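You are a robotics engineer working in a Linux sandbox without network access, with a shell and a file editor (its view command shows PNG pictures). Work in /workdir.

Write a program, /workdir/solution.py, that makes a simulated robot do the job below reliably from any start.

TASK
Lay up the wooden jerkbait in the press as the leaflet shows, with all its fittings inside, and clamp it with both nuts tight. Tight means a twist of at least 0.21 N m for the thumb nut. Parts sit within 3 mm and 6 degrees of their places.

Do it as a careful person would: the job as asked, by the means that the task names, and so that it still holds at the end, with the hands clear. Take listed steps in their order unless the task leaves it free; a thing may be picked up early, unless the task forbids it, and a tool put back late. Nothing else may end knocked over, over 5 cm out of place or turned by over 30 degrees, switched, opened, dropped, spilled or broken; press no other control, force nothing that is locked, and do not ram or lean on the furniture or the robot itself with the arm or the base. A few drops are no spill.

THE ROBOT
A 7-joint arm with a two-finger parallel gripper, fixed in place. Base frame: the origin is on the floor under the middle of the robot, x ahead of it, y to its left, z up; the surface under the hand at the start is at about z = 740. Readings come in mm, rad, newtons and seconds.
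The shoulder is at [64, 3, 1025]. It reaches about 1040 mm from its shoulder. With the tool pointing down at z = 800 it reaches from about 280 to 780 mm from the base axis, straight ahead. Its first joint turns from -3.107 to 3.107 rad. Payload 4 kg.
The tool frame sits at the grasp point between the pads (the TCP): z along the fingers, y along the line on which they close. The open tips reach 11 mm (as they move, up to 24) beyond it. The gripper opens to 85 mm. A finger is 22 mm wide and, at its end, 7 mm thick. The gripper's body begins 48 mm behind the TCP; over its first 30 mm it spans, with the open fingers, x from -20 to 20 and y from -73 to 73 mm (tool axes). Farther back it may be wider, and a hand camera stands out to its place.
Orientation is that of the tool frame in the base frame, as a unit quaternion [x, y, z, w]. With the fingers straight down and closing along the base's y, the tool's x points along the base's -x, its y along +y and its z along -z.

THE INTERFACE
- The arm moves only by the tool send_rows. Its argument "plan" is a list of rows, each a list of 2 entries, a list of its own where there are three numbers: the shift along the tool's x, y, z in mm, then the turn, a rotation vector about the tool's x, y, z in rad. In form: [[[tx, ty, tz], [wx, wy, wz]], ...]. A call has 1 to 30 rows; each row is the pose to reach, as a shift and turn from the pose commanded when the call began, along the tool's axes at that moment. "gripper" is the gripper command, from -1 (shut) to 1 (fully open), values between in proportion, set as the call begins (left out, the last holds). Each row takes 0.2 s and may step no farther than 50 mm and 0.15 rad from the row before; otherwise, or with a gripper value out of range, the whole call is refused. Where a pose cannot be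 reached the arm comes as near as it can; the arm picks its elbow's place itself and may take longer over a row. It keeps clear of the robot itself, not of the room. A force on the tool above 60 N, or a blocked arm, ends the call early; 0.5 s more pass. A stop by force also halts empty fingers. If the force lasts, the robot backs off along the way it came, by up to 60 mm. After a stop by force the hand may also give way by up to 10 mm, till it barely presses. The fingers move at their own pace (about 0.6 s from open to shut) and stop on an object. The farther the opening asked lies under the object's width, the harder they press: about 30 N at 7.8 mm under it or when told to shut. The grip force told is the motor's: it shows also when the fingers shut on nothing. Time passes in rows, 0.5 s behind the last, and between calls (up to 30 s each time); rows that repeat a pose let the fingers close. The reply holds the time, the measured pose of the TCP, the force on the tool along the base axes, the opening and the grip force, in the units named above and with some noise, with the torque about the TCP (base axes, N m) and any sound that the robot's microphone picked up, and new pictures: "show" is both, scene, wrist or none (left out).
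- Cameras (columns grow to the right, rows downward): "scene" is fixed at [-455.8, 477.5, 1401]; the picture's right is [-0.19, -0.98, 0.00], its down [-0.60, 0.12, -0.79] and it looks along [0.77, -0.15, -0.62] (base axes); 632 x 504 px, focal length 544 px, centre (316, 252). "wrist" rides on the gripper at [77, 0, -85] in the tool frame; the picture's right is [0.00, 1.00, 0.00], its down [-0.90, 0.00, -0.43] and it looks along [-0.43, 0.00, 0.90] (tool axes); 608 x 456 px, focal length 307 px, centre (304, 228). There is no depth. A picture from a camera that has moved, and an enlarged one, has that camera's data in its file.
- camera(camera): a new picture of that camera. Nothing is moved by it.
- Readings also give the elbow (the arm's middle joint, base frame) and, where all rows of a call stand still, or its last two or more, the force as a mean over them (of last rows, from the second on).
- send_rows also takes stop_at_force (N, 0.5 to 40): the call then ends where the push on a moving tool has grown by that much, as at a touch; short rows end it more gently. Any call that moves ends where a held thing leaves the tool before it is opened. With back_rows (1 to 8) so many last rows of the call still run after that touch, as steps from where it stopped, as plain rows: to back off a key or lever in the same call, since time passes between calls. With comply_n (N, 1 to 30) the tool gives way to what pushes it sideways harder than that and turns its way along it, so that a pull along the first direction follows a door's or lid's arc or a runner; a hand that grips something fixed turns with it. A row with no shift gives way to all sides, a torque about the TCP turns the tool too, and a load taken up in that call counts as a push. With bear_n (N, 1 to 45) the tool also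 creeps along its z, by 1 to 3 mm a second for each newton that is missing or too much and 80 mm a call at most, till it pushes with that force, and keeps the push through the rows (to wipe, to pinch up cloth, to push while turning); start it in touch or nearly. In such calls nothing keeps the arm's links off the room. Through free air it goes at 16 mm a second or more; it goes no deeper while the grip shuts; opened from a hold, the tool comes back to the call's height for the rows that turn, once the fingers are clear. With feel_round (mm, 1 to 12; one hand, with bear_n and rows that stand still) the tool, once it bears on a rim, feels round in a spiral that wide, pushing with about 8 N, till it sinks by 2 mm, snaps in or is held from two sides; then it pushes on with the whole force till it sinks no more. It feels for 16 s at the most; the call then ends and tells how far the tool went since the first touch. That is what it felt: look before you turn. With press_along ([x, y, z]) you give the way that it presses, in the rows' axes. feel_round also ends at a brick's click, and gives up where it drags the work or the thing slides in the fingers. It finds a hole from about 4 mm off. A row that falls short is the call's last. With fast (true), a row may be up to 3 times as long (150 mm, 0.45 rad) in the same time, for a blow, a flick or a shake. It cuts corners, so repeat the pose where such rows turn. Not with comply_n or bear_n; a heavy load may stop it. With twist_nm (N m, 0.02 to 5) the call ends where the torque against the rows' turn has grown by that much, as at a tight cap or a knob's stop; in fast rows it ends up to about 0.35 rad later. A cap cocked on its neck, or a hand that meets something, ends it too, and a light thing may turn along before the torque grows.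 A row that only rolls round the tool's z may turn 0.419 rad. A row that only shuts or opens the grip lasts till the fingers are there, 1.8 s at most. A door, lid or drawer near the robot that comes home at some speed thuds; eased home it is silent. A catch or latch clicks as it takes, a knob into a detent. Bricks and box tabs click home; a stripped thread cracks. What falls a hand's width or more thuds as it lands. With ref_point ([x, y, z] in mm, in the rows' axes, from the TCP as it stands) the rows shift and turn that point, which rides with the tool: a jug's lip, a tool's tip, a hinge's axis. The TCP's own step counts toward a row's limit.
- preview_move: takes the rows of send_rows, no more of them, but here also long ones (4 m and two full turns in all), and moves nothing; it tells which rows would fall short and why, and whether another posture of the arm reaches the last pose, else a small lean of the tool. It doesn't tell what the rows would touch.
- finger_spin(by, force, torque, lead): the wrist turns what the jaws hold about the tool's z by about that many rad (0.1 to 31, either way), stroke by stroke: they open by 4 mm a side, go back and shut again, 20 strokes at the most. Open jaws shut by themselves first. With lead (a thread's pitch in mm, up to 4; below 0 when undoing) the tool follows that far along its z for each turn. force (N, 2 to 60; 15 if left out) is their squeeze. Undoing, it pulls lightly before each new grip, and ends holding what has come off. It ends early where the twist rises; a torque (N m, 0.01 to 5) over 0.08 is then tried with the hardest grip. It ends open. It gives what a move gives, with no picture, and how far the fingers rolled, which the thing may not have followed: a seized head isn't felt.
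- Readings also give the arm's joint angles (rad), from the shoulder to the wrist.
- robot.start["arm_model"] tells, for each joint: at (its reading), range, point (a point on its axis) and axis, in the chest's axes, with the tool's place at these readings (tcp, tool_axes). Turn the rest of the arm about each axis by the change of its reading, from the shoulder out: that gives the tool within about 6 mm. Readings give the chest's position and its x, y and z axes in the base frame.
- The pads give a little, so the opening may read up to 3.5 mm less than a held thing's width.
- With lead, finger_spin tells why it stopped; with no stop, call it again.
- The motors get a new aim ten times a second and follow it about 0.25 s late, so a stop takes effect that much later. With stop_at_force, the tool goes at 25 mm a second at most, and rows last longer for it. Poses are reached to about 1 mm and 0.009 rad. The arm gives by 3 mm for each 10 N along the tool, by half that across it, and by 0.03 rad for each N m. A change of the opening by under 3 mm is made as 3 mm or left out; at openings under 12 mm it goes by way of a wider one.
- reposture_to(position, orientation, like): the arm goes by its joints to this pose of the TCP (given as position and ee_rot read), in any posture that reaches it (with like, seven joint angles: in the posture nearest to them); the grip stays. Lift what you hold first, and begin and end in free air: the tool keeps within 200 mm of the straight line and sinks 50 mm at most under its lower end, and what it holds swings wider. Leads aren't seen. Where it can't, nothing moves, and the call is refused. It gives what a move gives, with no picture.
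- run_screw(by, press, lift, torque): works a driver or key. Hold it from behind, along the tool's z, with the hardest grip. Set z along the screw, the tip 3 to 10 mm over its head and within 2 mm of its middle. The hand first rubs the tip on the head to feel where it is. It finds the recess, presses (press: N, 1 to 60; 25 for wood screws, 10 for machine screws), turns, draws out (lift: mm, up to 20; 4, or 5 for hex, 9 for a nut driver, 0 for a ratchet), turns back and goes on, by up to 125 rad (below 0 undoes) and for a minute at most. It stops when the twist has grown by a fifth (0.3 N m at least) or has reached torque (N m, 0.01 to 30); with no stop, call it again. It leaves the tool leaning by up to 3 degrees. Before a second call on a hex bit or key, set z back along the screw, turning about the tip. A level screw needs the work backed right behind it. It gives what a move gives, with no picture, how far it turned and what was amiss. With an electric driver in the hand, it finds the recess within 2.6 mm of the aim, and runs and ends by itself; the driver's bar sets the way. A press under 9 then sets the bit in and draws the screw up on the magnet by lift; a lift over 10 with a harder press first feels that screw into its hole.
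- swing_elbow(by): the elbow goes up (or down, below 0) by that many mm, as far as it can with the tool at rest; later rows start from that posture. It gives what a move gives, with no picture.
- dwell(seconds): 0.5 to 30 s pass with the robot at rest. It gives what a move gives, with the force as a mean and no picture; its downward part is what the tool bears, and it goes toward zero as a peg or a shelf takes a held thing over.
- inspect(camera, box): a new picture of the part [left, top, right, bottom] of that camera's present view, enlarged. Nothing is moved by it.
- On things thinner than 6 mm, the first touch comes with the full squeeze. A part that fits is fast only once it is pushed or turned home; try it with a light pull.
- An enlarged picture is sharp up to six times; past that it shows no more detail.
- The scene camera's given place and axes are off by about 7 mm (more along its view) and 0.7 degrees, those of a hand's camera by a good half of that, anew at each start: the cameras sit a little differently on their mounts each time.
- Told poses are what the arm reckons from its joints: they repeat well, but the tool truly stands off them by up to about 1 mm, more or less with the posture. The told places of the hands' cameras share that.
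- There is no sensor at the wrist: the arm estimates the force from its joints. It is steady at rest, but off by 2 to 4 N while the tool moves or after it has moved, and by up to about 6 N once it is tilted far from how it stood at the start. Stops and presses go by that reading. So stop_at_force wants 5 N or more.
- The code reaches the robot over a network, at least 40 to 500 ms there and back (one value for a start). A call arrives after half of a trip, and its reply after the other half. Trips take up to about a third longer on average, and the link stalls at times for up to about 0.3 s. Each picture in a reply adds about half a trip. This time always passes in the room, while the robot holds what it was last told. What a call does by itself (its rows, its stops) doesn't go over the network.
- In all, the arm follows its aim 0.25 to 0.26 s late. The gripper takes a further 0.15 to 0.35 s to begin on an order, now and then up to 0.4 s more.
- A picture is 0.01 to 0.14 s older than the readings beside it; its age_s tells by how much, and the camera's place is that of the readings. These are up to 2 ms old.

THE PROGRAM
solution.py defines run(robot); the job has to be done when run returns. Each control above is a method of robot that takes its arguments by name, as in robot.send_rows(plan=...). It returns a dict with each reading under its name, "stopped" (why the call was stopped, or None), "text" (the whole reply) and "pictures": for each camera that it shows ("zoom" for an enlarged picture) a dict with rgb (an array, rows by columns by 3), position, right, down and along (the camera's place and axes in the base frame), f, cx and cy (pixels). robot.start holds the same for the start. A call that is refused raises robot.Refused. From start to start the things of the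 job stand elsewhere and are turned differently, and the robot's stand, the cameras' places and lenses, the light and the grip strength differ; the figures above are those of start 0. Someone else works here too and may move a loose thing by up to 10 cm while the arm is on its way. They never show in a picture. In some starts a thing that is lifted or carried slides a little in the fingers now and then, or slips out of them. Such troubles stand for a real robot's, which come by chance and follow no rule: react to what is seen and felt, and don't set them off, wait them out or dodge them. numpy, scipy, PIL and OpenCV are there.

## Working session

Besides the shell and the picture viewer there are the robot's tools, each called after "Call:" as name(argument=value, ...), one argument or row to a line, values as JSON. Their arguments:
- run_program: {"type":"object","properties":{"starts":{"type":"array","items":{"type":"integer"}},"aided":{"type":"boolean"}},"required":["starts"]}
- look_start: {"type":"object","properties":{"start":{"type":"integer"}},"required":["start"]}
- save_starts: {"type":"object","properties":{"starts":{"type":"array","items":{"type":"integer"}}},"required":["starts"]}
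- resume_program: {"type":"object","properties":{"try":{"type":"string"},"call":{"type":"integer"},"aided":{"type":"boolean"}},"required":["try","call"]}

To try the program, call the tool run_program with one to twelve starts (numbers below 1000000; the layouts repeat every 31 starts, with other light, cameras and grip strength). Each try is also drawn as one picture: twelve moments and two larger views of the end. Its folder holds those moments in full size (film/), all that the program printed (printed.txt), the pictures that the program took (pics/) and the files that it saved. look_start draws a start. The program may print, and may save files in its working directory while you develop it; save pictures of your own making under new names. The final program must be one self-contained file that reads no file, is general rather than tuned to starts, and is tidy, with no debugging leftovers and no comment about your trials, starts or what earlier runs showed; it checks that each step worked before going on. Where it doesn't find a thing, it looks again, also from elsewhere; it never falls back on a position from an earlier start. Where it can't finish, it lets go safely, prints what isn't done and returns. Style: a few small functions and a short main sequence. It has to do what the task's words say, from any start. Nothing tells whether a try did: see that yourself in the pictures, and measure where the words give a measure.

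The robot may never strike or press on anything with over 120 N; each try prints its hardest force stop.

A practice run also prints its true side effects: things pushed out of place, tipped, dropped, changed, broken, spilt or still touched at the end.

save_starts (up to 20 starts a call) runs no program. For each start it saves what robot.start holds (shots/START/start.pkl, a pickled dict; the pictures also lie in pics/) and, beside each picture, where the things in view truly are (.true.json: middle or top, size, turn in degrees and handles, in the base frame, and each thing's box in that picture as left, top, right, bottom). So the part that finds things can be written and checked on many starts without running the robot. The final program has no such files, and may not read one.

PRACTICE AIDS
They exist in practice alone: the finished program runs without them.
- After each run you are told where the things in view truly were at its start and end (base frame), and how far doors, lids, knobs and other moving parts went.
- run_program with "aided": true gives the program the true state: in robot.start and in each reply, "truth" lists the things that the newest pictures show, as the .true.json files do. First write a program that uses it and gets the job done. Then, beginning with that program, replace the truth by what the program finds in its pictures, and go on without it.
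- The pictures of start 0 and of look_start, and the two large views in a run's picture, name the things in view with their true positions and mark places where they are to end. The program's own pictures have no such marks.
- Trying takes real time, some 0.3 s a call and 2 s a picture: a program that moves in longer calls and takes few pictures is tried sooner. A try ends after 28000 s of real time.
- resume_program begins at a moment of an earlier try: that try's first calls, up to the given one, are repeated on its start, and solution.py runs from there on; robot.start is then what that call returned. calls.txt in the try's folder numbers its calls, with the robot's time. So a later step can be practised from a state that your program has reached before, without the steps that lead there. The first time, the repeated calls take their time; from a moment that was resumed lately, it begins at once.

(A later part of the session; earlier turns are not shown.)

```bash
cd /workdir && cat src/d_arm.py src/e_parts.py
```

```text
# ---------------------------------------------------------------- the arm

HOVER = 75.0
UPPER_ARM, FOREARM = 420.8, 314.3
SPAN = (270.0, 727.0)   # from the shoulder to the wrist
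BEND = 1.98             # of the wrist, at most


def wrist_of(T):
    return T[:3, 3] - 309.5 * T[:3, 2] - SHOULDER


def wrist_bend(T):
    """The angle between the forearm and the tool when the elbow is up."""
    wrist = wrist_of(T)
    span = norm(wrist)
    out = (UPPER_ARM ** 2 - FOREARM ** 2 + span ** 2) / (2 * span)
    elbow = out * unit(wrist) + np.sqrt(UPPER_ARM ** 2 - out ** 2) * unit(UP - unit(wrist) * wrist[2] / span)
    return np.arccos(np.clip(unit(wrist - elbow) @ T[:3, 2], -1, 1))


def reachable(T):
    """Whether the arm gets to this tool pose with some room in its joints."""
    return SPAN[0] < norm(wrist_of(T)) < SPAN[1] and abs(to_polar(T)[3]) < 2.85 and wrist_bend(T) < BEND


def within_reach(T):
    """The pose shifted level until the arm spans it and the wrist bends far enough."""
    wrist = wrist_of(T)
    level = np.sqrt(np.clip(norm(wrist), *SPAN) ** 2 - wrist[2] ** 2)
    T = at(*(level * unit(wrist[:2]) - wrist[:2])) @ T
    for _ in range(10 * (wrist_bend(T) > BEND)):
        T = at(*(80 * min(BEND - wrist_bend(T), 0) * unit(wrist[:2]))) @ T
    return T


def path(start, goal, step=45.0):
    """Poses from start to goal on an arc round the robot, turning the way that the wrist allows."""
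    a, b = to_polar(start), to_polar(goal)
    b[0] = a[0] + wrap(b[0] - a[0])
    count = int(abs(b[3] - a[3])) + 1
    while count < 300:
        poses = np.array([within_reach(from_polar(*p)) for p in np.linspace(a, b, count + 1)])
        steps = inv(poses[:-1]) @ poses[1:]
        longest = max(max(norm(T[:3, 3]) / step, norm(turn_of(T)) / 0.135) for T in steps)
        if longest <= 1:
            return list(poses[1:])
        count = max(int(count * longest), count + 1)
    raise Trouble("I find no way for the arm")


def above(tool, x=0.0, y=0.0):
    """The pose from which the tool looks at its target and sets off for it."""
    return at(z=HOVER * (1 + tool[2, 2])) @ tool @ at(x, y, -HOVER)


class Arm:
    """Moves the tool and takes pictures; keeps track of the pose last commanded."""

    SCATTER = np.diag([0.3, 0.3, 0.3, 0.003, 0.003, 0.003]) ** 2

    def __init__(self, robot):
        self.robot, self.mount = robot, MOUNT
        self.lens = robot.start["pictures"]["wrist"]
        self.read(robot.start)
        self.forget_aim()

    def read(self, reply):
        self.reply, self.width = reply, max(reply["grip_width"], 0.0)
        self.tool = pose(reply["position"], Rotation.from_quat(reply["ee_rot"]).as_rotvec())

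    def forget_aim(self):
        self.aim, self.doubt = self.tool.copy(), 100 * self.SCATTER

    def update_aim(self, aim, in_free_air):
        """The tool lands scattered round the commanded pose: a Kalman filter finds that pose again."""
        carry = np.eye(6)
        carry[:3, 3:] = np.cross(np.eye(3), aim[:3, 3] - self.aim[:3, 3]).T
        self.aim, self.doubt = aim, carry @ self.doubt @ carry.T + 0.01 * self.SCATTER
        error = np.r_[self.tool[:3, 3] - aim[:3, 3], turn_of(self.tool @ inv(aim))]
        if in_free_air and (norm(error[:3]) > 3 or norm(error[3:]) > 0.03):
            self.forget_aim()
        elif in_free_air:
            gain = self.doubt @ inv(self.doubt + self.SCATTER)
            fix = gain @ error
            self.aim = pose(aim[:3, 3] + fix[:3], turn_of(pose(turn=fix[3:]) @ aim))
            self.doubt -= gain @ self.doubt

    def follow(self, poses, **options):
        """Go through the poses; True if the force or twist limit that was asked for ended the move."""
        for first in range(0, max(len(poses) - 1, 1), 24):
            leg = poses[first:first + 25]
            plan = [[T[:3, 3].tolist(), turn_of(T).tolist()] for T in inv(self.aim) @ leg]
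            try:
                self.read(self.robot.send_rows(plan=plan, **options))
            except self.robot.Refused as refusal:
                raise Trouble(f"a move was refused: {refusal}") from None
            stop, miss = self.reply["stopped"], inv(leg[-1]) @ self.tool
            if stop or norm(miss[:3, 3]) > 12 or norm(turn_of(miss)) > 0.1:
                self.forget_aim()
                if stop and "asked" in stop:
                    return True
                raise Trouble(stop or "the arm fell short")
            self.update_aim(leg[-1], norm(plan[-1][0]) > 3 and not set(options) - {"gripper"})
        return False

    def move(self, *goals, step=45.0, **options):
        poses = [self.aim]
        for goal in goals:
            poses += path(poses[-1], goal, step)
        return self.follow(poses[1:] + poses[-1:], **options)

    def feel_to(self, goal, force, step=1.5):
        """Go gently to the pose; returns how far short of it the tool ends."""
        self.move(goal, step=step, stop_at_force=force)
        short = (goal[:3, 3] - self.tool[:3, 3]) @ unit(goal[:3, 2] - UP)
        log("  feel", self.reply["stopped"] and "stop", "short", round(short, 2), self.reply["force"])
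        return short

    def grip(self, width):
        self.follow([self.aim], gripper=float(np.clip(width / 42.5 - 1, -1, 1)))
        return self.width

    def picture(self, box=None):
        if box is None:
            picture = self.robot.camera(camera="wrist")["pictures"]["wrist"]
        else:
            picture = self.robot.inspect(camera="wrist", box=[int(b) for b in box])["pictures"]["zoom"]
        axes = np.column_stack([picture[name] for name in ("right", "down", "along")])
        self.tool[:3, :3] = Rotation.from_matrix(axes @ MOUNT[:3, :3].T).as_matrix()
        return picture

    def box_round(self, points):
        """The part of the wrist picture that holds these points."""
        p = apply(inv(self.tool @ self.mount), points)
        uv = self.lens["f"] * p[:, :2] / np.maximum(p[:, 2:], 10) + (self.lens["cx"], self.lens["cy"])
        full = np.array(self.lens["rgb"].shape[1::-1])
        size = full * np.clip((np.ptp(uv, axis=0) / full).max(), 0.2, 1)
        low = np.clip((uv.min(0) + uv.max(0) - size) / 2, 0, full - size)
        return np.r_[low, low + size].round()

    def look(self, box=None):
        view = View(self.picture(box), self.tool @ self.mount)
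        for block, side in itertools.product(hand_boxes(self.width)[:5], (1, -1)):
            view.hide(apply(self.tool, corners(block) * (1, side, 1)))
        return view

    def look_in_tiles(self, count):
        """The whole picture, enlarged piece by piece; the pieces overlap."""
        full = np.array(self.lens["rgb"].shape[1::-1])
        size = (full * (1 / count + 0.03)).round()
        return [self.look(np.r_[low, low + size]) for low in itertools.product(*np.linspace(0, full - size, count).round().T)]

    def unwind(self):
        """Take up the plain posture: elbow up, tool down, camera outwards."""
        az, r, z = to_polar(self.tool)[:3]
        for goal in (from_polar(az, 430, max(z, 1020), heading) for heading in (0, 1.0, 2.0)):
            try:
                self.read(self.robot.reposture_to(
                    position=goal[:3, 3].tolist(), orientation=Rotation.from_matrix(goal[:3, :3]).as_quat().tolist(),
                    like=[az, 0.3, 0, 1.5, 0, 1.3, to_polar(goal)[3]]))
                return self.forget_aim()
            except self.robot.Refused:
                pass

    def keep_posture(self):
        """Unwind if the elbow has swung out or the wrist has flipped, which would leave the joints no room."""
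        _, _, upper_arm, _, forearm, wrist, _ = self.reply["joint angles"]
        if abs(upper_arm) > 1.0 or abs(forearm) > 1.4 or wrist < 0 or not reachable(self.aim):
            self.unwind()

    def calibrate(self):
        """Find how the wrist camera sits on its mount from where it sees the finger pads."""
        views = []
        for width in (42, 64, 85):
            edges = finger_edges(self.grip(width))
            for side in (-1, 1):
                points = edges[edges[:, 1] * side > 0, :3]
                box = self.box_round(apply(self.tool, np.vstack([points - 6, points + 6])))
                views.append(View(self.picture(box), MOUNT))
                views[-1].edges = edges
        guesses = sorted((at(*shift) for shift in itertools.product(range(-8, 9, 2), repeat=3)),
                         key=lambda T: -support(views, None, T, 1.0))
        fits = [fit(views, None, T, (5, 5, 5, 0.01, 0.01, 0.01), 1.5, 0.05) for T in guesses[:6]]
        best = max(fits, key=lambda T: support(views, None, T, 0.15))
        self.mount = inv(best) @ MOUNT
        log("calibration", support(views, None, best, 0.15), best[:3, 3], turn_of(best) * 1000)


# ---------------------------------------------------------------- the parts

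def turns(count, span=2 * np.pi):
    return np.arange(count) * span / count


class Part:
    """A thing on the table: its shape, how it may rest, how to hold it and where it belongs."""

    symmetric = False                           # about its own z axis
    cell = 2.0                                  # the grain of the search for it
    least = 0.45                                # the least score that counts as seeing it
    slack = (8, 8, 5, 0.05, 0.08, 0.1)          # how far a guess of its pose may be off
    slide = (2, 0.3, 2, 0.005, 0.002, 0.005)    # how far it may be off between the fingers
    tint = None                                 # log of red over green
    release = -0.5                              # how far above its seat the hand brings it
    least_bite = 1.5                            # how far past its core the pads have to get

    def __init__(self, name, edges, heights, width=0.0, holds=(), floor=0.0, host=None, seat=at(), entry=0.0, deck=0.0):
        self.name, self.edges, self.points = name, edges, edges[:, :3]
        self.rests = [(at(z=TABLE + z), turns(180)) for z in heights]
        self.width = width                      # between the fingers
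        self.holds = holds                      # points to aim the fingers at
        self.core = [np.add(hold, (x, 0, 0)) for hold in holds for x in range(-15, 16, 2)]
        self.floor = floor                      # how low on it the finger tips may go
        self.host, self.seat = host, seat
        self.entry = entry                      # how far above its seat it starts to go in
        self.deck = deck                        # how low on the host the finger tips may go
        self.landmarks = host and host.edges    # the host's edges that guide it in
        self.showing = edges                    # its own edges that tell whether it is in
        self.pose, self.last_seen, self.placed = None, None, False
        self.misses, self.bad_grasps = [], []

    def lose(self, near):
        self.pose, self.last_seen = None, near

    def doubt(self):
        self.misses.append(self.pose[:3, 3])
        self.pose = None

    def seen_at(self, T):
        self.pose, self.last_seen = T, T[:3, 3]

    def equal_poses(self):
        return [self.pose]

    def seats(self):
        return [self.seat]

    def squeezed(self, grasp):
        return grasp

    def span(self, grasp):
        """Its width between the fingers."""
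        return self.width

    def opening(self, grasp):
        return self.span(grasp) + 12

    def handicap(self, grasp):
        """What speaks against this grasp itself."""
        return 0.01 * norm(grasp[:2, 3] - self.holds[0][:2])

    def approaches(self, T):
        """Turns of the tool against the part, which lies at T."""
        return [at(yaw=yaw) @ DOWN @ pitched(a) for yaw in (0, np.pi) for a in np.arange(-0.3, 0.8, 0.15)]

    def grasp(self, T, hold, turn):
        """The tool pose in the part's frame that is as deep as the floor allows."""
        grasp = at(*hold) @ turn @ at(z=-tip_depth(self.width))
        return grasp @ at(z=(self.floor - lowest_finger(grasp, self.width)) / grasp[2, 2])

    def grasps(self, T):
        """The tool poses in the part's frame that have it well between the pads."""
        for hold, turn in itertools.product(self.holds, self.approaches(T)):
            grasp = self.grasp(T, hold, turn)
            if (T @ grasp)[2, 2] < -0.4 and self.bite(grasp) > self.least_bite + 0.5:
                yield grasp

    def bite(self, grasp):
        """How far its core lies within the outline of the pads."""
        x, _, z = apply(inv(grasp), self.core).T
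        return np.minimum(11.5 - abs(x), tip_depth(self.span(grasp)) - z).max()

    def tool_at(self, seat, grasp, height=None):
        """The tool pose with the part at this height over its seat, by default where it is let go."""
        if height is None:
            height = max(self.deck + 0.5 - lowest_finger(seat @ grasp, self.width), self.release)
        return self.host.pose @ at(z=height) @ seat @ grasp

    def nearest_seat(self):
        return min((self.host.pose @ seat for seat in self.seats()), key=lambda T: norm(T - self.pose))

    def offset(self):
        """How far its farthest point is from where it belongs."""
        T = inv(self.host.pose) @ self.pose
        points = [(0, 0, -10), (0, 0, 10)] if self.symmetric else self.points
        return min(norm(apply(T, points) - apply(seat, points), axis=1).max() for seat in self.seats())

    def sits(self):
        return self.offset() < max(2.5, self.entry / 5)


class Harness(Part):
    slide = (2, 0.3, 0.7, 0.1, 0.002, 0.005)
    least_bite = -1.5

    def squeezed(self, grasp):
        """The squeeze rolls the wire until it lies square to the pads."""
        return rolled(-np.arctan(grasp[2, 1] / grasp[1, 1])) @ grasp

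    def approaches(self, T):
        on_stands = abs(T[2, 3] - TABLE - 22) < 4 and not self.bad_grasps
        return [at(yaw=yaw) @ DOWN @ rolled(a) @ pitched(b) for yaw in (0, np.pi)
                for a in np.arange(-0.6, 0.61, 0.1) for b in ((0, 0.15) if on_stands else (-0.4, 0.4))]

    def grasp(self, T, hold, turn):
        """Where the wire lies flat, only the corners of the pads get down beside it."""
        x, depth = (8.5 * np.sign(turn[2, 0]), 1.7) if abs(turn[2, 0]) > 0.25 else (0, -self.floor)
        return at(*hold) @ turn @ at(x, 0, depth - tip_depth(self.width))


class Bar(Part):
    def seats(self):
        return [self.seat, self.seat @ at(yaw=np.pi)]

    def handicap(self, grasp):
        """With neither hole in the camera's view, a slide along the bar would go unseen."""
        holes = apply(inv(grasp @ MOUNT), [(x, 0, 16) for x in STUDS])
        return 0.01 * abs(grasp[0, 3]) + 3 * (not any(-0.72 * z < y < 0 for _, y, z in holes))


class Round(Part):
    """A part that is the same all round, and may have fallen over."""

    symmetric, cell = True, 1.0
    slack = (4, 4, 4, 0.15, 0.15, 0.001)
    slide = (0.7, 0.3, 1.5, 0.005, 0.08, 0.001)
    ledge = 0.0                                 # the least height of what it needs to lean on

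    def seats(self):
        return [self.seat @ at(yaw=yaw) for yaw in turns(24)]

    def opening(self, grasp):
        return self.span(grasp) + (9 if tilt(self.pose) < 0.25 else 6)

    def handicap(self, grasp):
        """Seen end on, its lean between the fingers can't be judged."""
        return 2 * (abs(unit(apply(grasp, MOUNT[:3, 3]))[2]) > 0.95) + 6 / max(self.bite(grasp), 1)

    def approaches(self, T):
        if T[2, 2] > 0.97:
            return [at(yaw=yaw) @ DOWN @ pitched(a) for yaw in turns(24) for a in (0, 0.12, 0.25, 0.4)]
        uphill = np.arctan2(T[2, 1], T[2, 0])
        return [at(yaw=uphill + yaw) @ DOWN @ pitched(a) for yaw in (0, np.pi) for a in np.arange(-0.8, 1.25, 0.1)]

    def grasp(self, T, hold, turn):
        """A part that has fallen is taken with the fingers' corners, just above what it lies or leans on."""
        if T[2, 2] > 0.97:
            return super().grasp(T, hold, turn)
        ground = apply(T, self.points)[:, 2].min() - 0.3 + self.ledge * (tilt(T) < 1.3)
        grasp = at(*hold) @ turn @ at(z=8 - tip_depth(self.width))
        options = [G @ at(z=-max((self.points[:, 2].min() + 3 - lowest_finger(G, self.width)) / -G[2, 2],
                                 (ground - lowest_finger(T @ G, self.width)) / max(-(T @ G)[2, 2], 0.1), 0))
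                   for G in (grasp @ at(x) for x in range(-12, 13))]
        return max(options, key=self.bite)


class Peg(Round):
    ledge = 7.0

    def __init__(self, name, r, tint, host, hole):
        super().__init__(name, peg_edges(r), (), 2 * r, [(0, 0, 5)], 0, host, at(*hole[:2], 2), 8)
        self.tint, self.showing = tint, self.edges[self.points[:, 2] > 0]
        self.core = [(0, 0, z) for z in range(-7, 8)]
        self.rests = ([(at(z=TABLE + z + 10), [0]) for z in (0, 9, 15, 26)]
                      + [(at(z=TABLE + z + r) @ pitched(np.pi / 2), turns(12, np.pi)) for z in (0, 9, 18, 32)]
                      + [(at(z=TABLE + z + 9) @ pitched(0.9), turns(16)) for z in (0, 9)])

    def equal_poses(self):
        return [self.pose, self.pose @ DOWN]

    def span(self, grasp):
        return 20.0 if abs(grasp[2, 1]) > 0.7 else self.width

    def grasps(self, T):
        """One that has rolled against something can still be taken by its ends."""
        yield from super().grasps(T)
        r, heading = self.width / 2, np.arctan2(T[1, 2], T[0, 2])
        for yaw, x in itertools.product((-np.pi / 2, np.pi / 2), (r - 12.5, 12.5 - r)) if abs(T[2, 2]) < 0.2 else ():
            yield inv(T) @ at(*T[:3, 3], heading + yaw) @ DOWN @ at(x, 0, r - 0.7 - tip_depth(20))


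class Nut(Round):
    release = 7.0

    def __init__(self, name, host, x):
        super().__init__(name, NUT_EDGES, (), 30.6, [(0, 0, 11)], 4.5, host, at(x, 0, 33), 8, 33)
        self.landmarks, self.core = PLATE_EDGES, [(0, 0, z) for z in range(9, 14)]
        self.rests = ([(at(z=TABLE + z), [0]) for z in (0, 9, 15, 68)]
                      + [(at(z=TABLE + z + 14) @ pitched(a) @ at(z=-9), turns(16)) for z in (0, 9) for a in (0.5, 1, 1.57)])

    def on_stud(self):
        T = inv(self.host.pose @ self.seat) @ self.pose
        return norm(T[:2, 3]) < 4 and T[2, 3] < self.entry + 5 and T[2, 2] > 0.98


def bill_of_parts():
    """The press, and the parts in the order of the leaflet."""
    press = Part("press", PRESS_EDGES, [32])
    press.least = 0.3
    grooved = Part("grooved half", GROOVED_EDGES, [22], 53.6, [(x, 0, -3) for x in (-10, -25, 0)], -9.5, press, at(), 6, -11)
    harness = Harness("wire harness", HARNESS_EDGES, [22, 6], 2, [(x, 0, 0) for x in (2, -46, 50)], -3.5, grooved, at(z=-2), 4, 0.6)
    harness.showing = EYELET_EDGES
    pegs = [Peg(name, hole[2] - gap, tint, grooved, hole) for (name, gap, tint), hole in zip(
        [("medium weight", 0.4, 0.08), ("large weight", 0.4, 0.08), ("small weight", 0.4, 0.1),
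         ("rattle", 0.4, 1.2), ("head dowel", 0.3, 0.52), ("tail dowel", 0.3, 0.52)], HOLES)]
    plain = Part("plain half", PLAIN_EDGES, [6], 53.6, [(x, 0, 9) for x in (-5, 3, -22)], 2.5, grooved, at(), 12)
    bar = Bar("clamp bar", BAR_EDGES, [12], 28, [(x, 0, 11) for x in (62, -62, 75, -75, 45, -45)], 3, press, at(z=17), 24, 17)
    bar.landmarks = FRAME_EDGES
    nuts = [Nut(f"{end} nut", press, x) for end, x in zip(("head", "tail"), STUDS)]
    return press, [grooved, harness, *pegs, plain, bar, *nuts]


def likeness(part, views, T, tolerance):
    """How much the pictures look like this part at this pose, by its edges and its colour."""
    score = support(views, part.edges, T, tolerance)
    if part.tint is not None and score > 0.25:
        colours = [colour for colour in (view.colour(apply(T, part.points / 2)) for view in views) if colour is not None]
        errors = [abs(np.log(red / green) - part.tint) for red, green, _ in colours or [(1, 1, 1)]]
        score -= max(np.quantile(errors, 0.3) - 0.1 - 0.15 * part.tint, 0)
    return score


def levelled(T):
    return pose(T[:3, 3], turn_of(pose(turn=np.cross(T[:3, 2], UP)) @ T))


def refine(part, views, guess, edges, slack=None):
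    """The best score and pose near the guess; the part lies level unless the pictures say otherwise."""
    slack = np.array(slack or part.slack)
    fits = [(0.0, fit(views, edges, guess, slack, coarse)) for coarse in (1.0, 2.5 * part.cell)]
    fits += [(0.04, fit(views, edges, levelled(T), slack * (1, 1, 1, 0.02, 0.02, 1), 1.0)) for _, T in fits if T[2, 2] > 0.99]
    scored = [(support(views, edges, T), bonus, T) for bonus, T in fits]
    score, _, T = max(scored, key=lambda entry: entry[0] + entry[1])
    return score, T


def sightings(part, area, vacant, effort):
    """Fitted poses of the part at vacant places of the area, each with its score."""
    guesses = [(T, [view for view in area.views if view.shows(apply(T, part.points[::7]))])
               for rest, yaws in part.rests for T in area.candidates(part.edges, rest, yaws, 20 * effort) if vacant(part, T)]
    guesses.sort(key=lambda guess: -likeness(part, guess[1], guess[0], part.cell))
    tried = []
    for T, views in guesses:
        if len(tried) < (12 if part.symmetric else 6) * effort and sum(norm(T[:2, 3] - p) < 8 for p in tried) < 2 + effort:
            tried.append(T[:2, 3])
            T = fit(views, part.edges, T, part.slack, 2 * part.cell)
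            score = likeness(part, views, T, 0.25 * part.cell) * (1 if len(views) > 1 else 0.7)
            yield score - 0.1 * min(sum(norm(T[:2, 3] - miss[:2]) < 8 for miss in part.misses), 3), T, part


def regauge(part, view, tool, grasp, trust=0.15):
    """The grasp as this view shows it; it takes clear evidence to believe that the part has slid or swung."""
    spin = at(yaw=np.arctan2(grasp[1, 1], grasp[0, 1]) - np.pi / 2) if part.symmetric else at()
    pinch = at(z=tip_depth(part.width) - 6)
    rest, wide = inv(grasp @ pinch) @ spin, np.array(part.slide) + (6, 0, 3, 0, 0, 0)
    options = ([(1.0, at(), part.slide)] + [(0.45, at(x, 0, z), wide) for x in (-5, 5) for z in (0, 4)]
               + [(0.0, pitched(a), wide + (0, 0, 0, 0, 0.15, 0)) for a in (-0.4, -0.2, 0, 0.2, 0.4)])
    fits = [(odds, fit([view], part.edges, tool @ pinch @ change @ rest, slack, 2.0)) for odds, change, slack in options]
    odds, T = max(fits, key=lambda pair: trust * pair[0] + support([view], part.edges, pair[1]))
    log("  in hand", odds, round(support([view], part.edges, T), 2), "moved", (inv(tool) @ T)[:3, 3] - inv(grasp)[:3, 3], turn_of(inv(tool) @ T @ inv(spin) @ grasp) * 1000)
    grasp = spin @ inv(T) @ tool
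    return regauge(part, view, tool, grasp, 0.0) if part.symmetric and trust and odds < 1 else grasp


def clearance(tool, width, obstacles):
    """How far the hand stays from the nearest of these points."""
    points = apply(inv(tool), obstacles[norm(obstacles - tool[:3, 3], axis=1) < 330])
    points[:, 1] = abs(points[:, 1])
    boxes = hand_boxes(width)
    boxes[:2, 0, 1] = 0
    outside = np.maximum(boxes[:, :1] - points, points - boxes[:, 1:])
    return (norm(np.maximum(outside, 0), axis=2) + np.minimum(outside.max(2), 0)).min(initial=99)


def lowest_finger(tool, width):
    """The height of the lowest corner of the finger tips."""
    return apply(tool, [(x, y, tip_depth(width)) for x in (-11, 11) for y in (-width / 2 - 5, width / 2 + 5)])[:, 2].min()


def lowest_body(tool):
    return min(apply(tool, corners(box) * (1, side, 1))[:, 2].min() for box in hand_boxes(40)[3:] for side in (1, -1))


def awkwardness(tool, width, obstacles):
    """What speaks against working at this tool pose; infinite if it can't be done."""
    if not (reachable(tool) and reachable(at(z=25) @ tool)) or lowest_body(tool) < TABLE + 22:
        return np.inf
    gap, heading = clearance(tool, width, obstacles), abs(to_polar(tool)[3])
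    if gap < 0.3:
        return np.inf
    stretch = max(norm(wrist_of(tool)) - 700, 0) + norm(within_reach(above(tool)) - above(tool))
    return 3 * tilt(tool) + 2 * tilt(tool) ** 2 + 0.1 * heading + 2 * max(heading - 2.2, 0) + 6 / (gap + 1) + stretch / 40
```

```bash
cd /workdir && cat src/f_job.py src/z_main.py
```

```text
# ---------------------------------------------------------------- the job

CARRY = TABLE + 140     # the height of the TCP on the way
LEAD = 1.25             # of the studs' thread
TWIST = 0.3             # N m on the nuts
STALLS = 5              # the twist is read with noise: it has to be felt so many times running


class Bench:
    """The arm and all that it knows about the table."""

    def __init__(self, robot):
        self.arm = Arm(robot)
        self.press, self.parts = bill_of_parts()
        self.leaflet = np.empty((0, 3))
        self.held = self.grasp = self.taken_at = None
        self.clear_spot = None      # where the first half has lain
        eye = robot.start["pictures"]["scene"]
        self.middle = eye["position"] + eye["along"] * (TABLE - eye["position"][2]) / eye["along"][2]

    # ------------------------------------------------------------ moving and looking

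    def travel(self, goal):
        """Up, across over everything on the table, and down."""
        start = self.arm.aim
        far = norm(goal[:3, 3] - start[:3, 3]) > 170 or norm(turn_of(inv(goal) @ start)) > 0.3
        self.arm.move(*[at(z=CARRY - T[2, 3]) @ T for T in (start, goal) if far and T[2, 3] < CARRY], goal)

    def past_load(self, view):
        """Blank out of a view what the hand holds."""
        if self.held and not isinstance(self.held, Harness):
            points = self.held.points
            view.hide(apply(self.arm.tool @ inv(self.grasp), points + 1.5 * unit(points - points.mean(0))))
        return view

    def watch(self, points, zoom=1.5):
        centre = points.mean(0)
        return self.arm.look(self.arm.box_round(np.vstack([centre + (points - centre) * zoom, centre - 18, centre + 18])))

    def watch_from_two_sides(self, tool, points, zoom=1.5):
        """Two pictures of these points, from either side of the way in to the tool pose."""
        stands = [within_reach(above(tool, x, y)) for x, y in [(-15, 65), (-15, -65), (-75, 0), (0, 35), (0, -35)]]
        obstacles = self.obstacles([self.held])
        stands = [T for T in stands if clearance(T, 85, obstacles) > 12] + [above(tool)]
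        pair = max(itertools.combinations_with_replacement(stands, 2), key=lambda pair: norm(pair[0] - pair[1]))
        views = []
        for T in sorted(pair, key=lambda T: norm(T - self.arm.aim)):
            self.travel(T)
            views.append(self.past_load(self.watch(points, zoom)))
        return views

    def look_down_on(self, spots, zoom):
        """Sharp pictures of the table from above each (azimuth, radius)."""
        views = []
        for az, r in spots:
            self.travel(from_polar(az, np.clip(r - 90, 400, 610), TABLE + 275) @ pitched(0.5 if r > 640 else 0.42))
            views += [self.past_load(view) for view in self.arm.look_in_tiles(zoom)]
        return views

    def sweep(self, shift=0.0, zoom=2):
        spots = [(0.87, 660), (0.44, 620), (0, 580), (-0.38, 600), (-0.77, 580)]
        return self.look_down_on([(azimuth(self.middle) + shift + turn, r) for turn, r in spots], zoom)

    def look_round(self, centre, spread, zoom=2):
        az, r = azimuth(centre), radius(centre)
        return self.look_down_on([(az - spread / r, r + spread), (az + spread / r, r + spread), (az, r - spread)], zoom)

    # ------------------------------------------------------------ finding

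    def search(self, parts, views, centre, reach, effort=1):
        """Look for the parts in these views; returns all sightings."""
        areas = {cell: Area(views, centre, reach + 100 * (cell > 1), cell) for cell in {part.cell for part in parts}}
        found = [entry for part in parts for entry in sightings(part, areas[part.cell], self.vacant, effort)]
        self.assign(found)
        return found

    def assign(self, found, lenience=0.0):
        """Give each part its best sighting at a place that no other part has."""
        for score, T, part in sorted(found, key=lambda entry: -entry[0]):
            if part.pose is None and score > part.least - lenience and self.vacant(part, T):
                part.pose = T
                log("found", part.name, round(score, 2), T[:3, 3], round(tilt(T), 2))

    def vacant(self, part, T):
        """Whether the part could be at this pose, given where the other things are."""
        if part is self.press:
            return True
        if apply(T, part.points)[:, 2].min() < TABLE - 4:
            return False
        if part.symmetric and self.press.pose is not None:
            x, y, z = apply(inv(self.press.pose) @ T, part.points.mean(0))
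            if abs(x) < 115 and abs(y) < 36 and z < -9:
                return False
        rivals = [other for other in self.parts if other.pose is not None and other.symmetric == part.symmetric
                  and (other.symmetric or not other.placed)]
        return all(norm(other.pose[:3, 3] - T[:3, 3]) > (other.width + part.width) / 2.5 for other in rivals)

    def find(self, part):
        """Look for a part from above where it was, then farther round, then all over the table."""
        near = self.middle if part.last_seen is None else part.last_seen
        found, zoom = [], 2 + part.symmetric
        log("find", part.name, near)
        for look, centre, reach in [(lambda: self.look_round(near, 50, zoom), near, 200),
                                    (lambda: self.look_round(near, 130, zoom), near, 330),
                                    (lambda: self.sweep(0.15, zoom), self.middle, 520)]:
            found += self.search([part], look(), centre, reach, effort=3)
            if part.pose is not None:
                return
        self.assign(found, lenience=part.least - 0.3)
        if part.pose is None:
            raise Trouble(f"I can't find the {part.name}")

    def survey(self):
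        """Find the press, the leaflet and the parts; the small ones lie between the bar and the press."""
        self.arm.unwind()
        self.travel(from_polar(azimuth(self.middle), 440, TABLE + 260))
        self.arm.calibrate()
        views = self.sweep()
        self.search([self.press] + [part for part in self.parts if not part.symmetric], views, self.middle, 520)
        bar = next(part for part in self.parts if isinstance(part, Bar))
        for part in (self.press, bar):
            if part.pose is None:
                self.find(part)
        self.find_leaflet(views)
        fittings = bar.pose[:3, 3] + 110 * unit(self.press.pose[:3, 3] - bar.pose[:3, 3])
        small = [part for part in self.parts if part.symmetric]
        for part in small:
            part.lose(fittings)
        self.search(small, views[8:] + self.look_round(fittings, 60), fittings, 280)
        for part in self.parts:
            if part.pose is not None:
                part.seen_at(part.pose)

    def find_leaflet(self, views):
        """The leaflet stands behind the press, and the hand has to stay off it."""
        az, r = azimuth(self.press.pose[:3, 3]), radius(self.press.pose[:3, 3])
        area = Area(views, from_polar(az, r + 200, 0)[:3, 3], 330, 2.0)
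        guesses = area.candidates(LEAFLET_FOOT, at(z=TABLE), az - np.pi / 2 + np.arange(-0.7, 0.7, 0.015), 6)
        fits = [fit(views, LEAFLET_EDGES, T, (15, 10, 1, 0.001, 0.001, 0.05), 10) for T in guesses]
        score, T = max(((support(views, LEAFLET_EDGES, T, 0.5), T) for T in fits), key=lambda pair: pair[0])
        log("leaflet", round(score, 2), T[:3, 3])
        if score > Part.least:
            self.leaflet = apply(T, LEAFLET_SHEET)

    def confirm(self, part, views, edges):
        """Correct where a part is thought to be, or give its place up if the views don't show it there."""
        score, T = refine(part, views, part.pose, edges)
        log("  confirm", part.name, round(score, 2), "shift", T[:3, 3] - part.pose[:3, 3], "at", T[:3, 3], "tilt", round(tilt(T), 3))
        if score < part.least or support(views[-1:], edges, T) < 0.4 * score:
            part.doubt()
            if part.symmetric:
                self.assign(sightings(part, Area(views, T[:3, 3], 50, part.cell), self.vacant, 3), lenience=-0.1)
            raise Trouble(f"the {part.name} is not where I expected it")
        part.seen_at(T)

    def locate(self, host, views, edges):
        """Measure the press, with all that is in it, by these edges of the press or the grooved half."""
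        score, T = refine(host, views, host.pose, edges, slack=(8, 8, 0.5, 0.01, 0.01, 0.1))
        log("  host", host.name, round(score, 2), round(support(views[-1:], edges, T), 2), "shift", T[:3, 3] - host.pose[:3, 3], "at", T[:3, 3], "tilt", round(tilt(T), 3))
        seen = score > host.least and abs(T[2, 3] - FACE) < 5
        if seen:
            self.shift_press(T @ inv(host.pose))
        return seen

    def shift_press(self, change):
        for part in [self.press] + [part for part in self.parts if part.placed]:
            part.pose = change @ part.pose

    def find_press_again(self):
        """With the lure in it the press looks the same from both ends; it has turned the shorter way."""
        press, before = self.press, self.press.pose
        press.lose(before[:3, 3])
        try:
            self.find(press)
            change = press.pose @ inv(before)
        finally:
            press.pose = before
        if change[0, 0] < 0 and self.parts[0].placed:
            change = change @ before @ at(yaw=np.pi) @ inv(before)
        self.shift_press(change)

    # ------------------------------------------------------------ planning

    def obstacles(self, but):
        return np.vstack([self.leaflet] + [apply(part.pose, part.points) for part in [self.press] + self.parts
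                                           if part.pose is not None and part not in but])

    def best_seat(self, part, grasp, seats=None):
        """Of the ways in which the part may go in, the easiest with this grasp, and its awkwardness."""
        obstacles = self.obstacles([part, part.host]) if isinstance(part, Peg) else self.leaflet
        return min(((awkwardness(part.tool_at(seat, grasp), part.width + 5, obstacles), seat) for seat in seats or part.seats()),
                   key=lambda pair: pair[0])

    def choose_grasp(self, part):
        """The easiest grasp, counting how it will do at the press; a fallen part may be set aside first."""
        obstacles, at_press, best = self.obstacles([part, isinstance(part, Harness) and part.host]), {}, (np.inf, None)
        detour = 11 if part.symmetric and tilt(part.pose) > 0.25 else np.inf
        for T in part.equal_poses():
            for grasp in part.grasps(T):
                tool = T @ grasp
                cost = awkwardness(tool, part.opening(grasp), obstacles) + part.handicap(grasp)
                cost += sum(resemblance(tool, bad) for bad in part.bad_grasps)
                if cost < best[0]:
                    kind = (grasp[2] if part.symmetric else grasp).round(2).tobytes()
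                    if kind not in at_press:
                        at_press[kind] = min(self.best_seat(part, part.squeezed(grasp))[0], detour)
                    best = min(best, (cost + at_press[kind], (T, grasp)), key=lambda option: option[0])
        if best[0] == np.inf:
            part.doubt()
            raise Trouble(f"I can't get at the {part.name}")
        part.pose, grasp = best[1]
        return grasp

    # ------------------------------------------------------------ picking and placing

    def pick(self, part):
        arm = self.arm
        arm.keep_posture()
        grasp = self.choose_grasp(part)
        log("pick", part.name, to_polar(part.pose @ grasp), "grasp", grasp[:3, 3], round(tilt(grasp), 2), np.array(arm.reply["joint angles"]))
        arm.grip(part.opening(grasp) if part.symmetric else 85)
        views = self.watch_from_two_sides(part.pose @ grasp, apply(part.pose, part.points))
        self.confirm(part, views, part.edges)
        grasp = self.choose_grasp(part)
        body = apply(inv(grasp), part.points)
        close = at(z=body[abs(body[:, 0]) < 25, 2].min() - tip_depth(part.width) - 8)
        arm.grip(part.opening(grasp))
        self.travel(above(part.pose @ grasp))
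        tool = part.pose @ grasp
        if arm.feel_to(tool @ close, 12, 10) < 3:
            self.confirm(part, views + [self.watch(apply(part.pose, part.points))], part.edges)
            tool = part.pose @ grasp
            arm.move(tool @ close)
            if arm.feel_to(tool, 8, 3) > 1.2 and part.symmetric:
                arm.move(at(z=0.5) @ arm.tool)
        self.grasp, self.taken_at = part.squeezed(inv(part.pose) @ arm.tool), arm.aim
        if not (part.bite(self.grasp) > part.least_bite and self.take(part)):
            part.bad_grasps.append(tool)
            raise Trouble(f"I get no hold of the {part.name}")
        if self.clear_spot is None:
            self.clear_spot = apply(part.pose, (0, 0, -17))
        arm.move(above(tool), step=25)

    def take(self, part):
        """Shut the fingers and lift a little; True if the part comes along freely."""
        arm = self.arm
        self.grasp[:3, 3] -= self.grasp[:3, 1] * (self.grasp[:3, 3] @ self.grasp[:3, 1])
        arm.grip(0)
        log("  width", arm.width, arm.reply["finger_force"])
        if self.grips(part) and not arm.move(at(z=15) @ arm.aim, step=5, stop_at_force=15):
            self.held = part
        return self.held is part

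    def grips(self, part):
        width = part.span(self.grasp)
        return max(width - 3.6, 0.3 * width) < self.arm.width < width + 1.5

    def check_load(self, *also):
        """See that the part is still in the hand, and how it sits there; returns the view."""
        part, arm = self.held, self.arm
        if not self.grips(part):
            raise Trouble(f"the {part.name} has left the fingers")
        view = self.watch(np.vstack([apply(arm.tool @ inv(self.grasp), part.points), *also]))
        self.grasp = part.squeezed(regauge(part, view, arm.tool, self.grasp))
        return self.past_load(view)

    def line_up(self, part):
        """Carry the part to the press and look at its seat; returns the seat and the views."""
        for _ in range(3):
            cost, seat = self.best_seat(part, self.grasp)
            if cost == np.inf:
                raise Trouble(f"I can't reach the place of the {part.name} with this grasp")
            tool, target = part.tool_at(seat, self.grasp, part.entry), apply(part.host.pose @ seat, part.points)
            log("place", part.name, to_polar(tool))
            views = self.watch_from_two_sides(tool, target, 4 if part.symmetric else 1.5)
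            if self.locate(part.host, views, part.landmarks):
                return seat, views
            self.find_press_again()
        raise Trouble(f"I can't make out the place of the {part.name}")

    def insert(self, part, seat, views, nudge):
        """Lower the part into its seat, looking on the way at how it sits in the hand; True if it went in."""
        arm = self.arm
        self.check_load()
        if self.best_seat(part, self.grasp, [seat])[0] == np.inf:
            return False
        arm.move(above(part.tool_at(seat, self.grasp, part.entry)), part.tool_at(seat, self.grasp, part.entry + 25))
        arm.move(part.tool_at(seat, self.grasp, part.entry + 8), step=8)
        view = self.check_load(apply(part.host.pose @ seat, part.points))
        if tilt(arm.tool @ inv(self.grasp)) > 0.2:
            return False
        self.locate(part.host, views + [view], part.landmarks)
        aimed = seat @ at(*nudge * unit(np.cross(self.grasp[:3, 1], UP)))
        arm.move(part.tool_at(aimed, self.grasp, part.entry + 3))
        if arm.feel_to(part.tool_at(aimed, self.grasp), 10) > max(2.7, part.entry / 3):
            return False
        if isinstance(part, Nut):
            self.start_on_thread(part)
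        elif isinstance(part, Peg):
            self.check_load()
        return tilt(arm.tool @ inv(self.grasp)) < 0.2

    def place(self, part):
        """Put the part in; where it meets a rim or swings in the fingers, begin again, a little to either side."""
        for nudge in (0, 0, 1.5, -1.5):
            if part.symmetric and self.best_seat(part, self.grasp)[0] == np.inf:
                return self.set_aside()
            if self.insert(part, *self.line_up(part), nudge):
                return self.let_go()
            self.arm.move(at(z=25) @ self.arm.aim, step=10)
        raise Trouble(f"the {part.name} won't go in")

    def set_down(self, tool):
        arm = self.arm
        arm.move(at(z=25) @ arm.aim, step=10)
        self.travel(above(tool))
        arm.move(at(z=15) @ tool)
        arm.feel_to(tool, 8)
        self.let_go()

    def set_aside(self):
        """Lay the held part where there is room to take it anew, aslant to the arm."""
        part, obstacles = self.held, self.obstacles([self.held])
        T = self.taken_at @ inv(self.grasp)
        foot = np.r_[T[:2, 3], apply(T, part.points)[:, 2].min()]
        aslant = azimuth(self.clear_spot) + np.pi / 4 - np.arctan2(T[1, 2], T[0, 2])
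        goals = [at(*self.clear_spot, aslant + yaw) @ at(*-foot) @ self.taken_at for yaw in turns(4)]
        self.set_down(min(goals, key=lambda T: awkwardness(T, 30, obstacles)))

    def let_go(self):
        part, arm = self.held, self.arm
        part.seen_at(arm.tool @ inv(self.grasp))
        self.held = None
        arm.grip(max(part.span(self.grasp) + 5, 13))
        arm.move(at(z=15) @ arm.aim, above(arm.aim), step=15)

    def check(self, part):
        """Look whether the part sits in its place."""
        seat = part.nearest_seat()
        middle = seat[:3, 3]
        tool = from_polar(azimuth(middle), radius(middle) - 10, middle[2] + 30) @ pitched(0.3 + 0.15 * (radius(middle) > 720))
        views = self.watch_from_two_sides(tool, apply(seat, part.points), 3 if part.symmetric else 1.2)
        self.locate(part.host, views, PLATE_EDGES if part.host is self.press else part.landmarks)
        part.pose = max(part.pose, part.nearest_seat(), key=lambda T: refine(part, views, T, part.showing)[0])
        self.confirm(part, views, part.showing)
        log("CHECK", part.name, round(part.offset(), 2), (inv(part.host.pose @ part.seat) @ part.pose)[:3, 3])
        return part.sits()

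    def coax(self, harness):
        """Stroke a wire that lies beside its grooves into them with the finger tips."""
        arm, seat = self.arm, harness.nearest_seat()
        turned = min((seat @ at(2, yaw=yaw) @ DOWN for yaw in (0, np.pi)), key=lambda T: abs(to_polar(T)[3]))
        tool = at(z=1.6 + tip_depth(13)) @ turned
        arm.grip(13)
        self.travel(above(tool))
        arm.move(at(z=8) @ tool)
        arm.feel_to(tool, 6)
        for x, y in [(0, 9), (0, -9), (0, 0), (-24, 0), (24, 0), (0, 0), (0, 9), (0, -9), (0, 0)]:
            arm.move(tool @ at(x, y), step=4, stop_at_force=12)
        arm.move(above(tool), step=15)

    # ------------------------------------------------------------ the nuts

    def stroke(self, nut, poses):
        """Turn the nut through these tool poses, following its thread; True if the twist soon stopped the wrist."""
        arm, start = self.arm, self.arm.tool
        room = max((inv(nut.host.pose @ nut.seat) @ nut.pose)[2, 3], 0)
        stopped = arm.follow([at(z=-min(LEAD * 0.14 * k / (2 * np.pi), room)) @ T for k, T in enumerate(poses)], twist_nm=TWIST)
        angle = -turn_of(arm.tool @ inv(start))[2]
        nut.pose = at(z=-min(LEAD * angle / (2 * np.pi), room)) @ nut.pose
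        log("  stroke", round(angle, 2), stopped, round(room, 1), arm.width, np.array(arm.reply["joint angles"][:3]))
        return stopped and angle < 0.8

    def start_on_thread(self, nut):
        grasp, obstacles = self.grasp, self.leaflet
        nut.pose = at(z=-1) @ self.arm.tool @ inv(grasp)
        poses = (at(*nut.pose[:3, 3], -a) @ at(*-nut.pose[:3, 3]) @ nut.pose @ grasp for a in np.arange(0, 1.3, 0.14))
        self.stroke(nut, list(itertools.takewhile(lambda T: reachable(T) and clearance(T, 40, obstacles) > 5, poses)) or [self.arm.aim])

    def tighten(self, nut):
        """Run the nut down, stroke by stroke, until it has stopped the wrist several times running."""
        arm = self.arm
        nut.pose = nut.host.pose @ nut.seat @ at(z=(inv(nut.host.pose @ nut.seat) @ nut.pose)[2, 3])

        def arc(pitch):
            centre = at(*nut.pose[:3, 3], azimuth(nut.pose[:3, 3]))
            grasp = nut.grasp(centre, nut.holds[0], DOWN @ pitched(pitch))
            return [T for T in (centre @ at(yaw=a) @ grasp for a in np.arange(1.26, -1.3, -0.14)) if reachable(T)]

        pitch = max((0, 0.15, 0.3, 0.42), key=lambda pitch: len(arc(pitch)) - 12 * pitch)
        poses = arc(pitch)
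        if len(poses) < 5:
            raise Trouble(f"I have no room to turn the {nut.name}")
        arm.keep_posture()
        arm.grip(nut.width + 10)
        self.travel(above(poses[len(poses) // 2]))
        if arm.feel_to(poses[len(poses) // 2], 8, 8) > 3:
            raise Trouble(f"the fingers don't get down beside the {nut.name}")
        stalls = 0
        for _ in range(25 + 400 // len(poses)):
            poses = arc(pitch)
            self.swing_to(poses, 0)
            arm.grip(0)
            if not self.grips(nut):
                raise Trouble(f"the {nut.name} is not on its stud")
            stalls = stalls + 1 if self.stroke(nut, poses) else 0
            arm.grip(nut.width + 10)
            if stalls == STALLS:
                self.swing_to(poses, len(poses) // 2)
                return arm.move(above(arm.aim), step=25)
        raise Trouble(f"the {nut.name} doesn't get tight")

    def swing_to(self, poses, goal):
        """Go along an arc of poses, from the nearest one to the one with this index."""
        here = int(np.argmin([norm(turn_of(inv(T) @ self.arm.aim)) for T in poses]))
        self.arm.follow([poses[k] for k in np.linspace(here, goal, abs(goal - here) + 1).round().astype(int)] + [poses[goal]])

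    # ------------------------------------------------------------ the steps of the leaflet

    def finish(self, part):
        """Do what is left to do for a part that is at its place; True if it then sits."""
        sits = self.check(part)
        if isinstance(part, Nut) and part.on_stud():
            self.tighten(part)
        elif isinstance(part, Harness) and not sits and part.offset() < 10:
            self.coax(part)
        else:
            return sits
        return self.check(part)

    def install(self, part):
        """Bring the part into its place and see that it is there."""
        if part.pose is None:
            self.find(part)
        for _ in range(3):
            part.placed = part.offset() < 15 and self.finish(part)
            if part.placed:
                return
            self.pick(part)
            self.place(part)
        raise Trouble(f"the {part.name} does not sit in its place")

    def recover(self):
        """Lay what is still held back where it came from, open the hand and rise."""
        arm, part = self.arm, self.held
        for again in (False, True):
            if self.held and self.grips(part):
                part.bad_grasps.append(self.taken_at)
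                if again:
                    arm.unwind()
                with contextlib.suppress(Trouble):
                    self.set_down(self.taken_at)
        if self.held:
            self.held = None
            part.lose(arm.tool[:3, 3])
        with contextlib.suppress(Trouble):
            arm.grip(max(arm.width + 5, 14))
            if arm.aim[2, 3] < CARRY - 40:
                arm.move(at(z=15) @ arm.aim, above(arm.aim), step=15)
        arm.keep_posture()

    def persist(self, step, *arguments, attempts=12):
        """Do a step, starting it afresh after any trouble."""
        for attempt in range(attempts):
            try:
                return step(*arguments)
            except Trouble as trouble:
                log("TROUBLE", trouble)
                self.recover()
                if attempt == attempts - 1:
                    raise

    def withdraw(self):
        with contextlib.suppress(Trouble):
            self.travel(from_polar(azimuth(self.arm.aim[:3, 3]), 430, TABLE + 280))


def run(robot):
    bench = Bench(robot)
    try:
        bench.persist(bench.survey, attempts=2)
        for part in bench.parts:
            bench.persist(bench.install, part)
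        bench.persist(bench.tighten, bench.parts[-2], attempts=2)
        print("The jerkbait is laid up and both nuts are tight.")
    except Trouble as trouble:
        left = [part.name for part in bench.parts if not part.placed]
        print(f"Stopped: {trouble}. Not done: {', '.join(left) or 'the last check of the nuts'}.")
    bench.withdraw()
```

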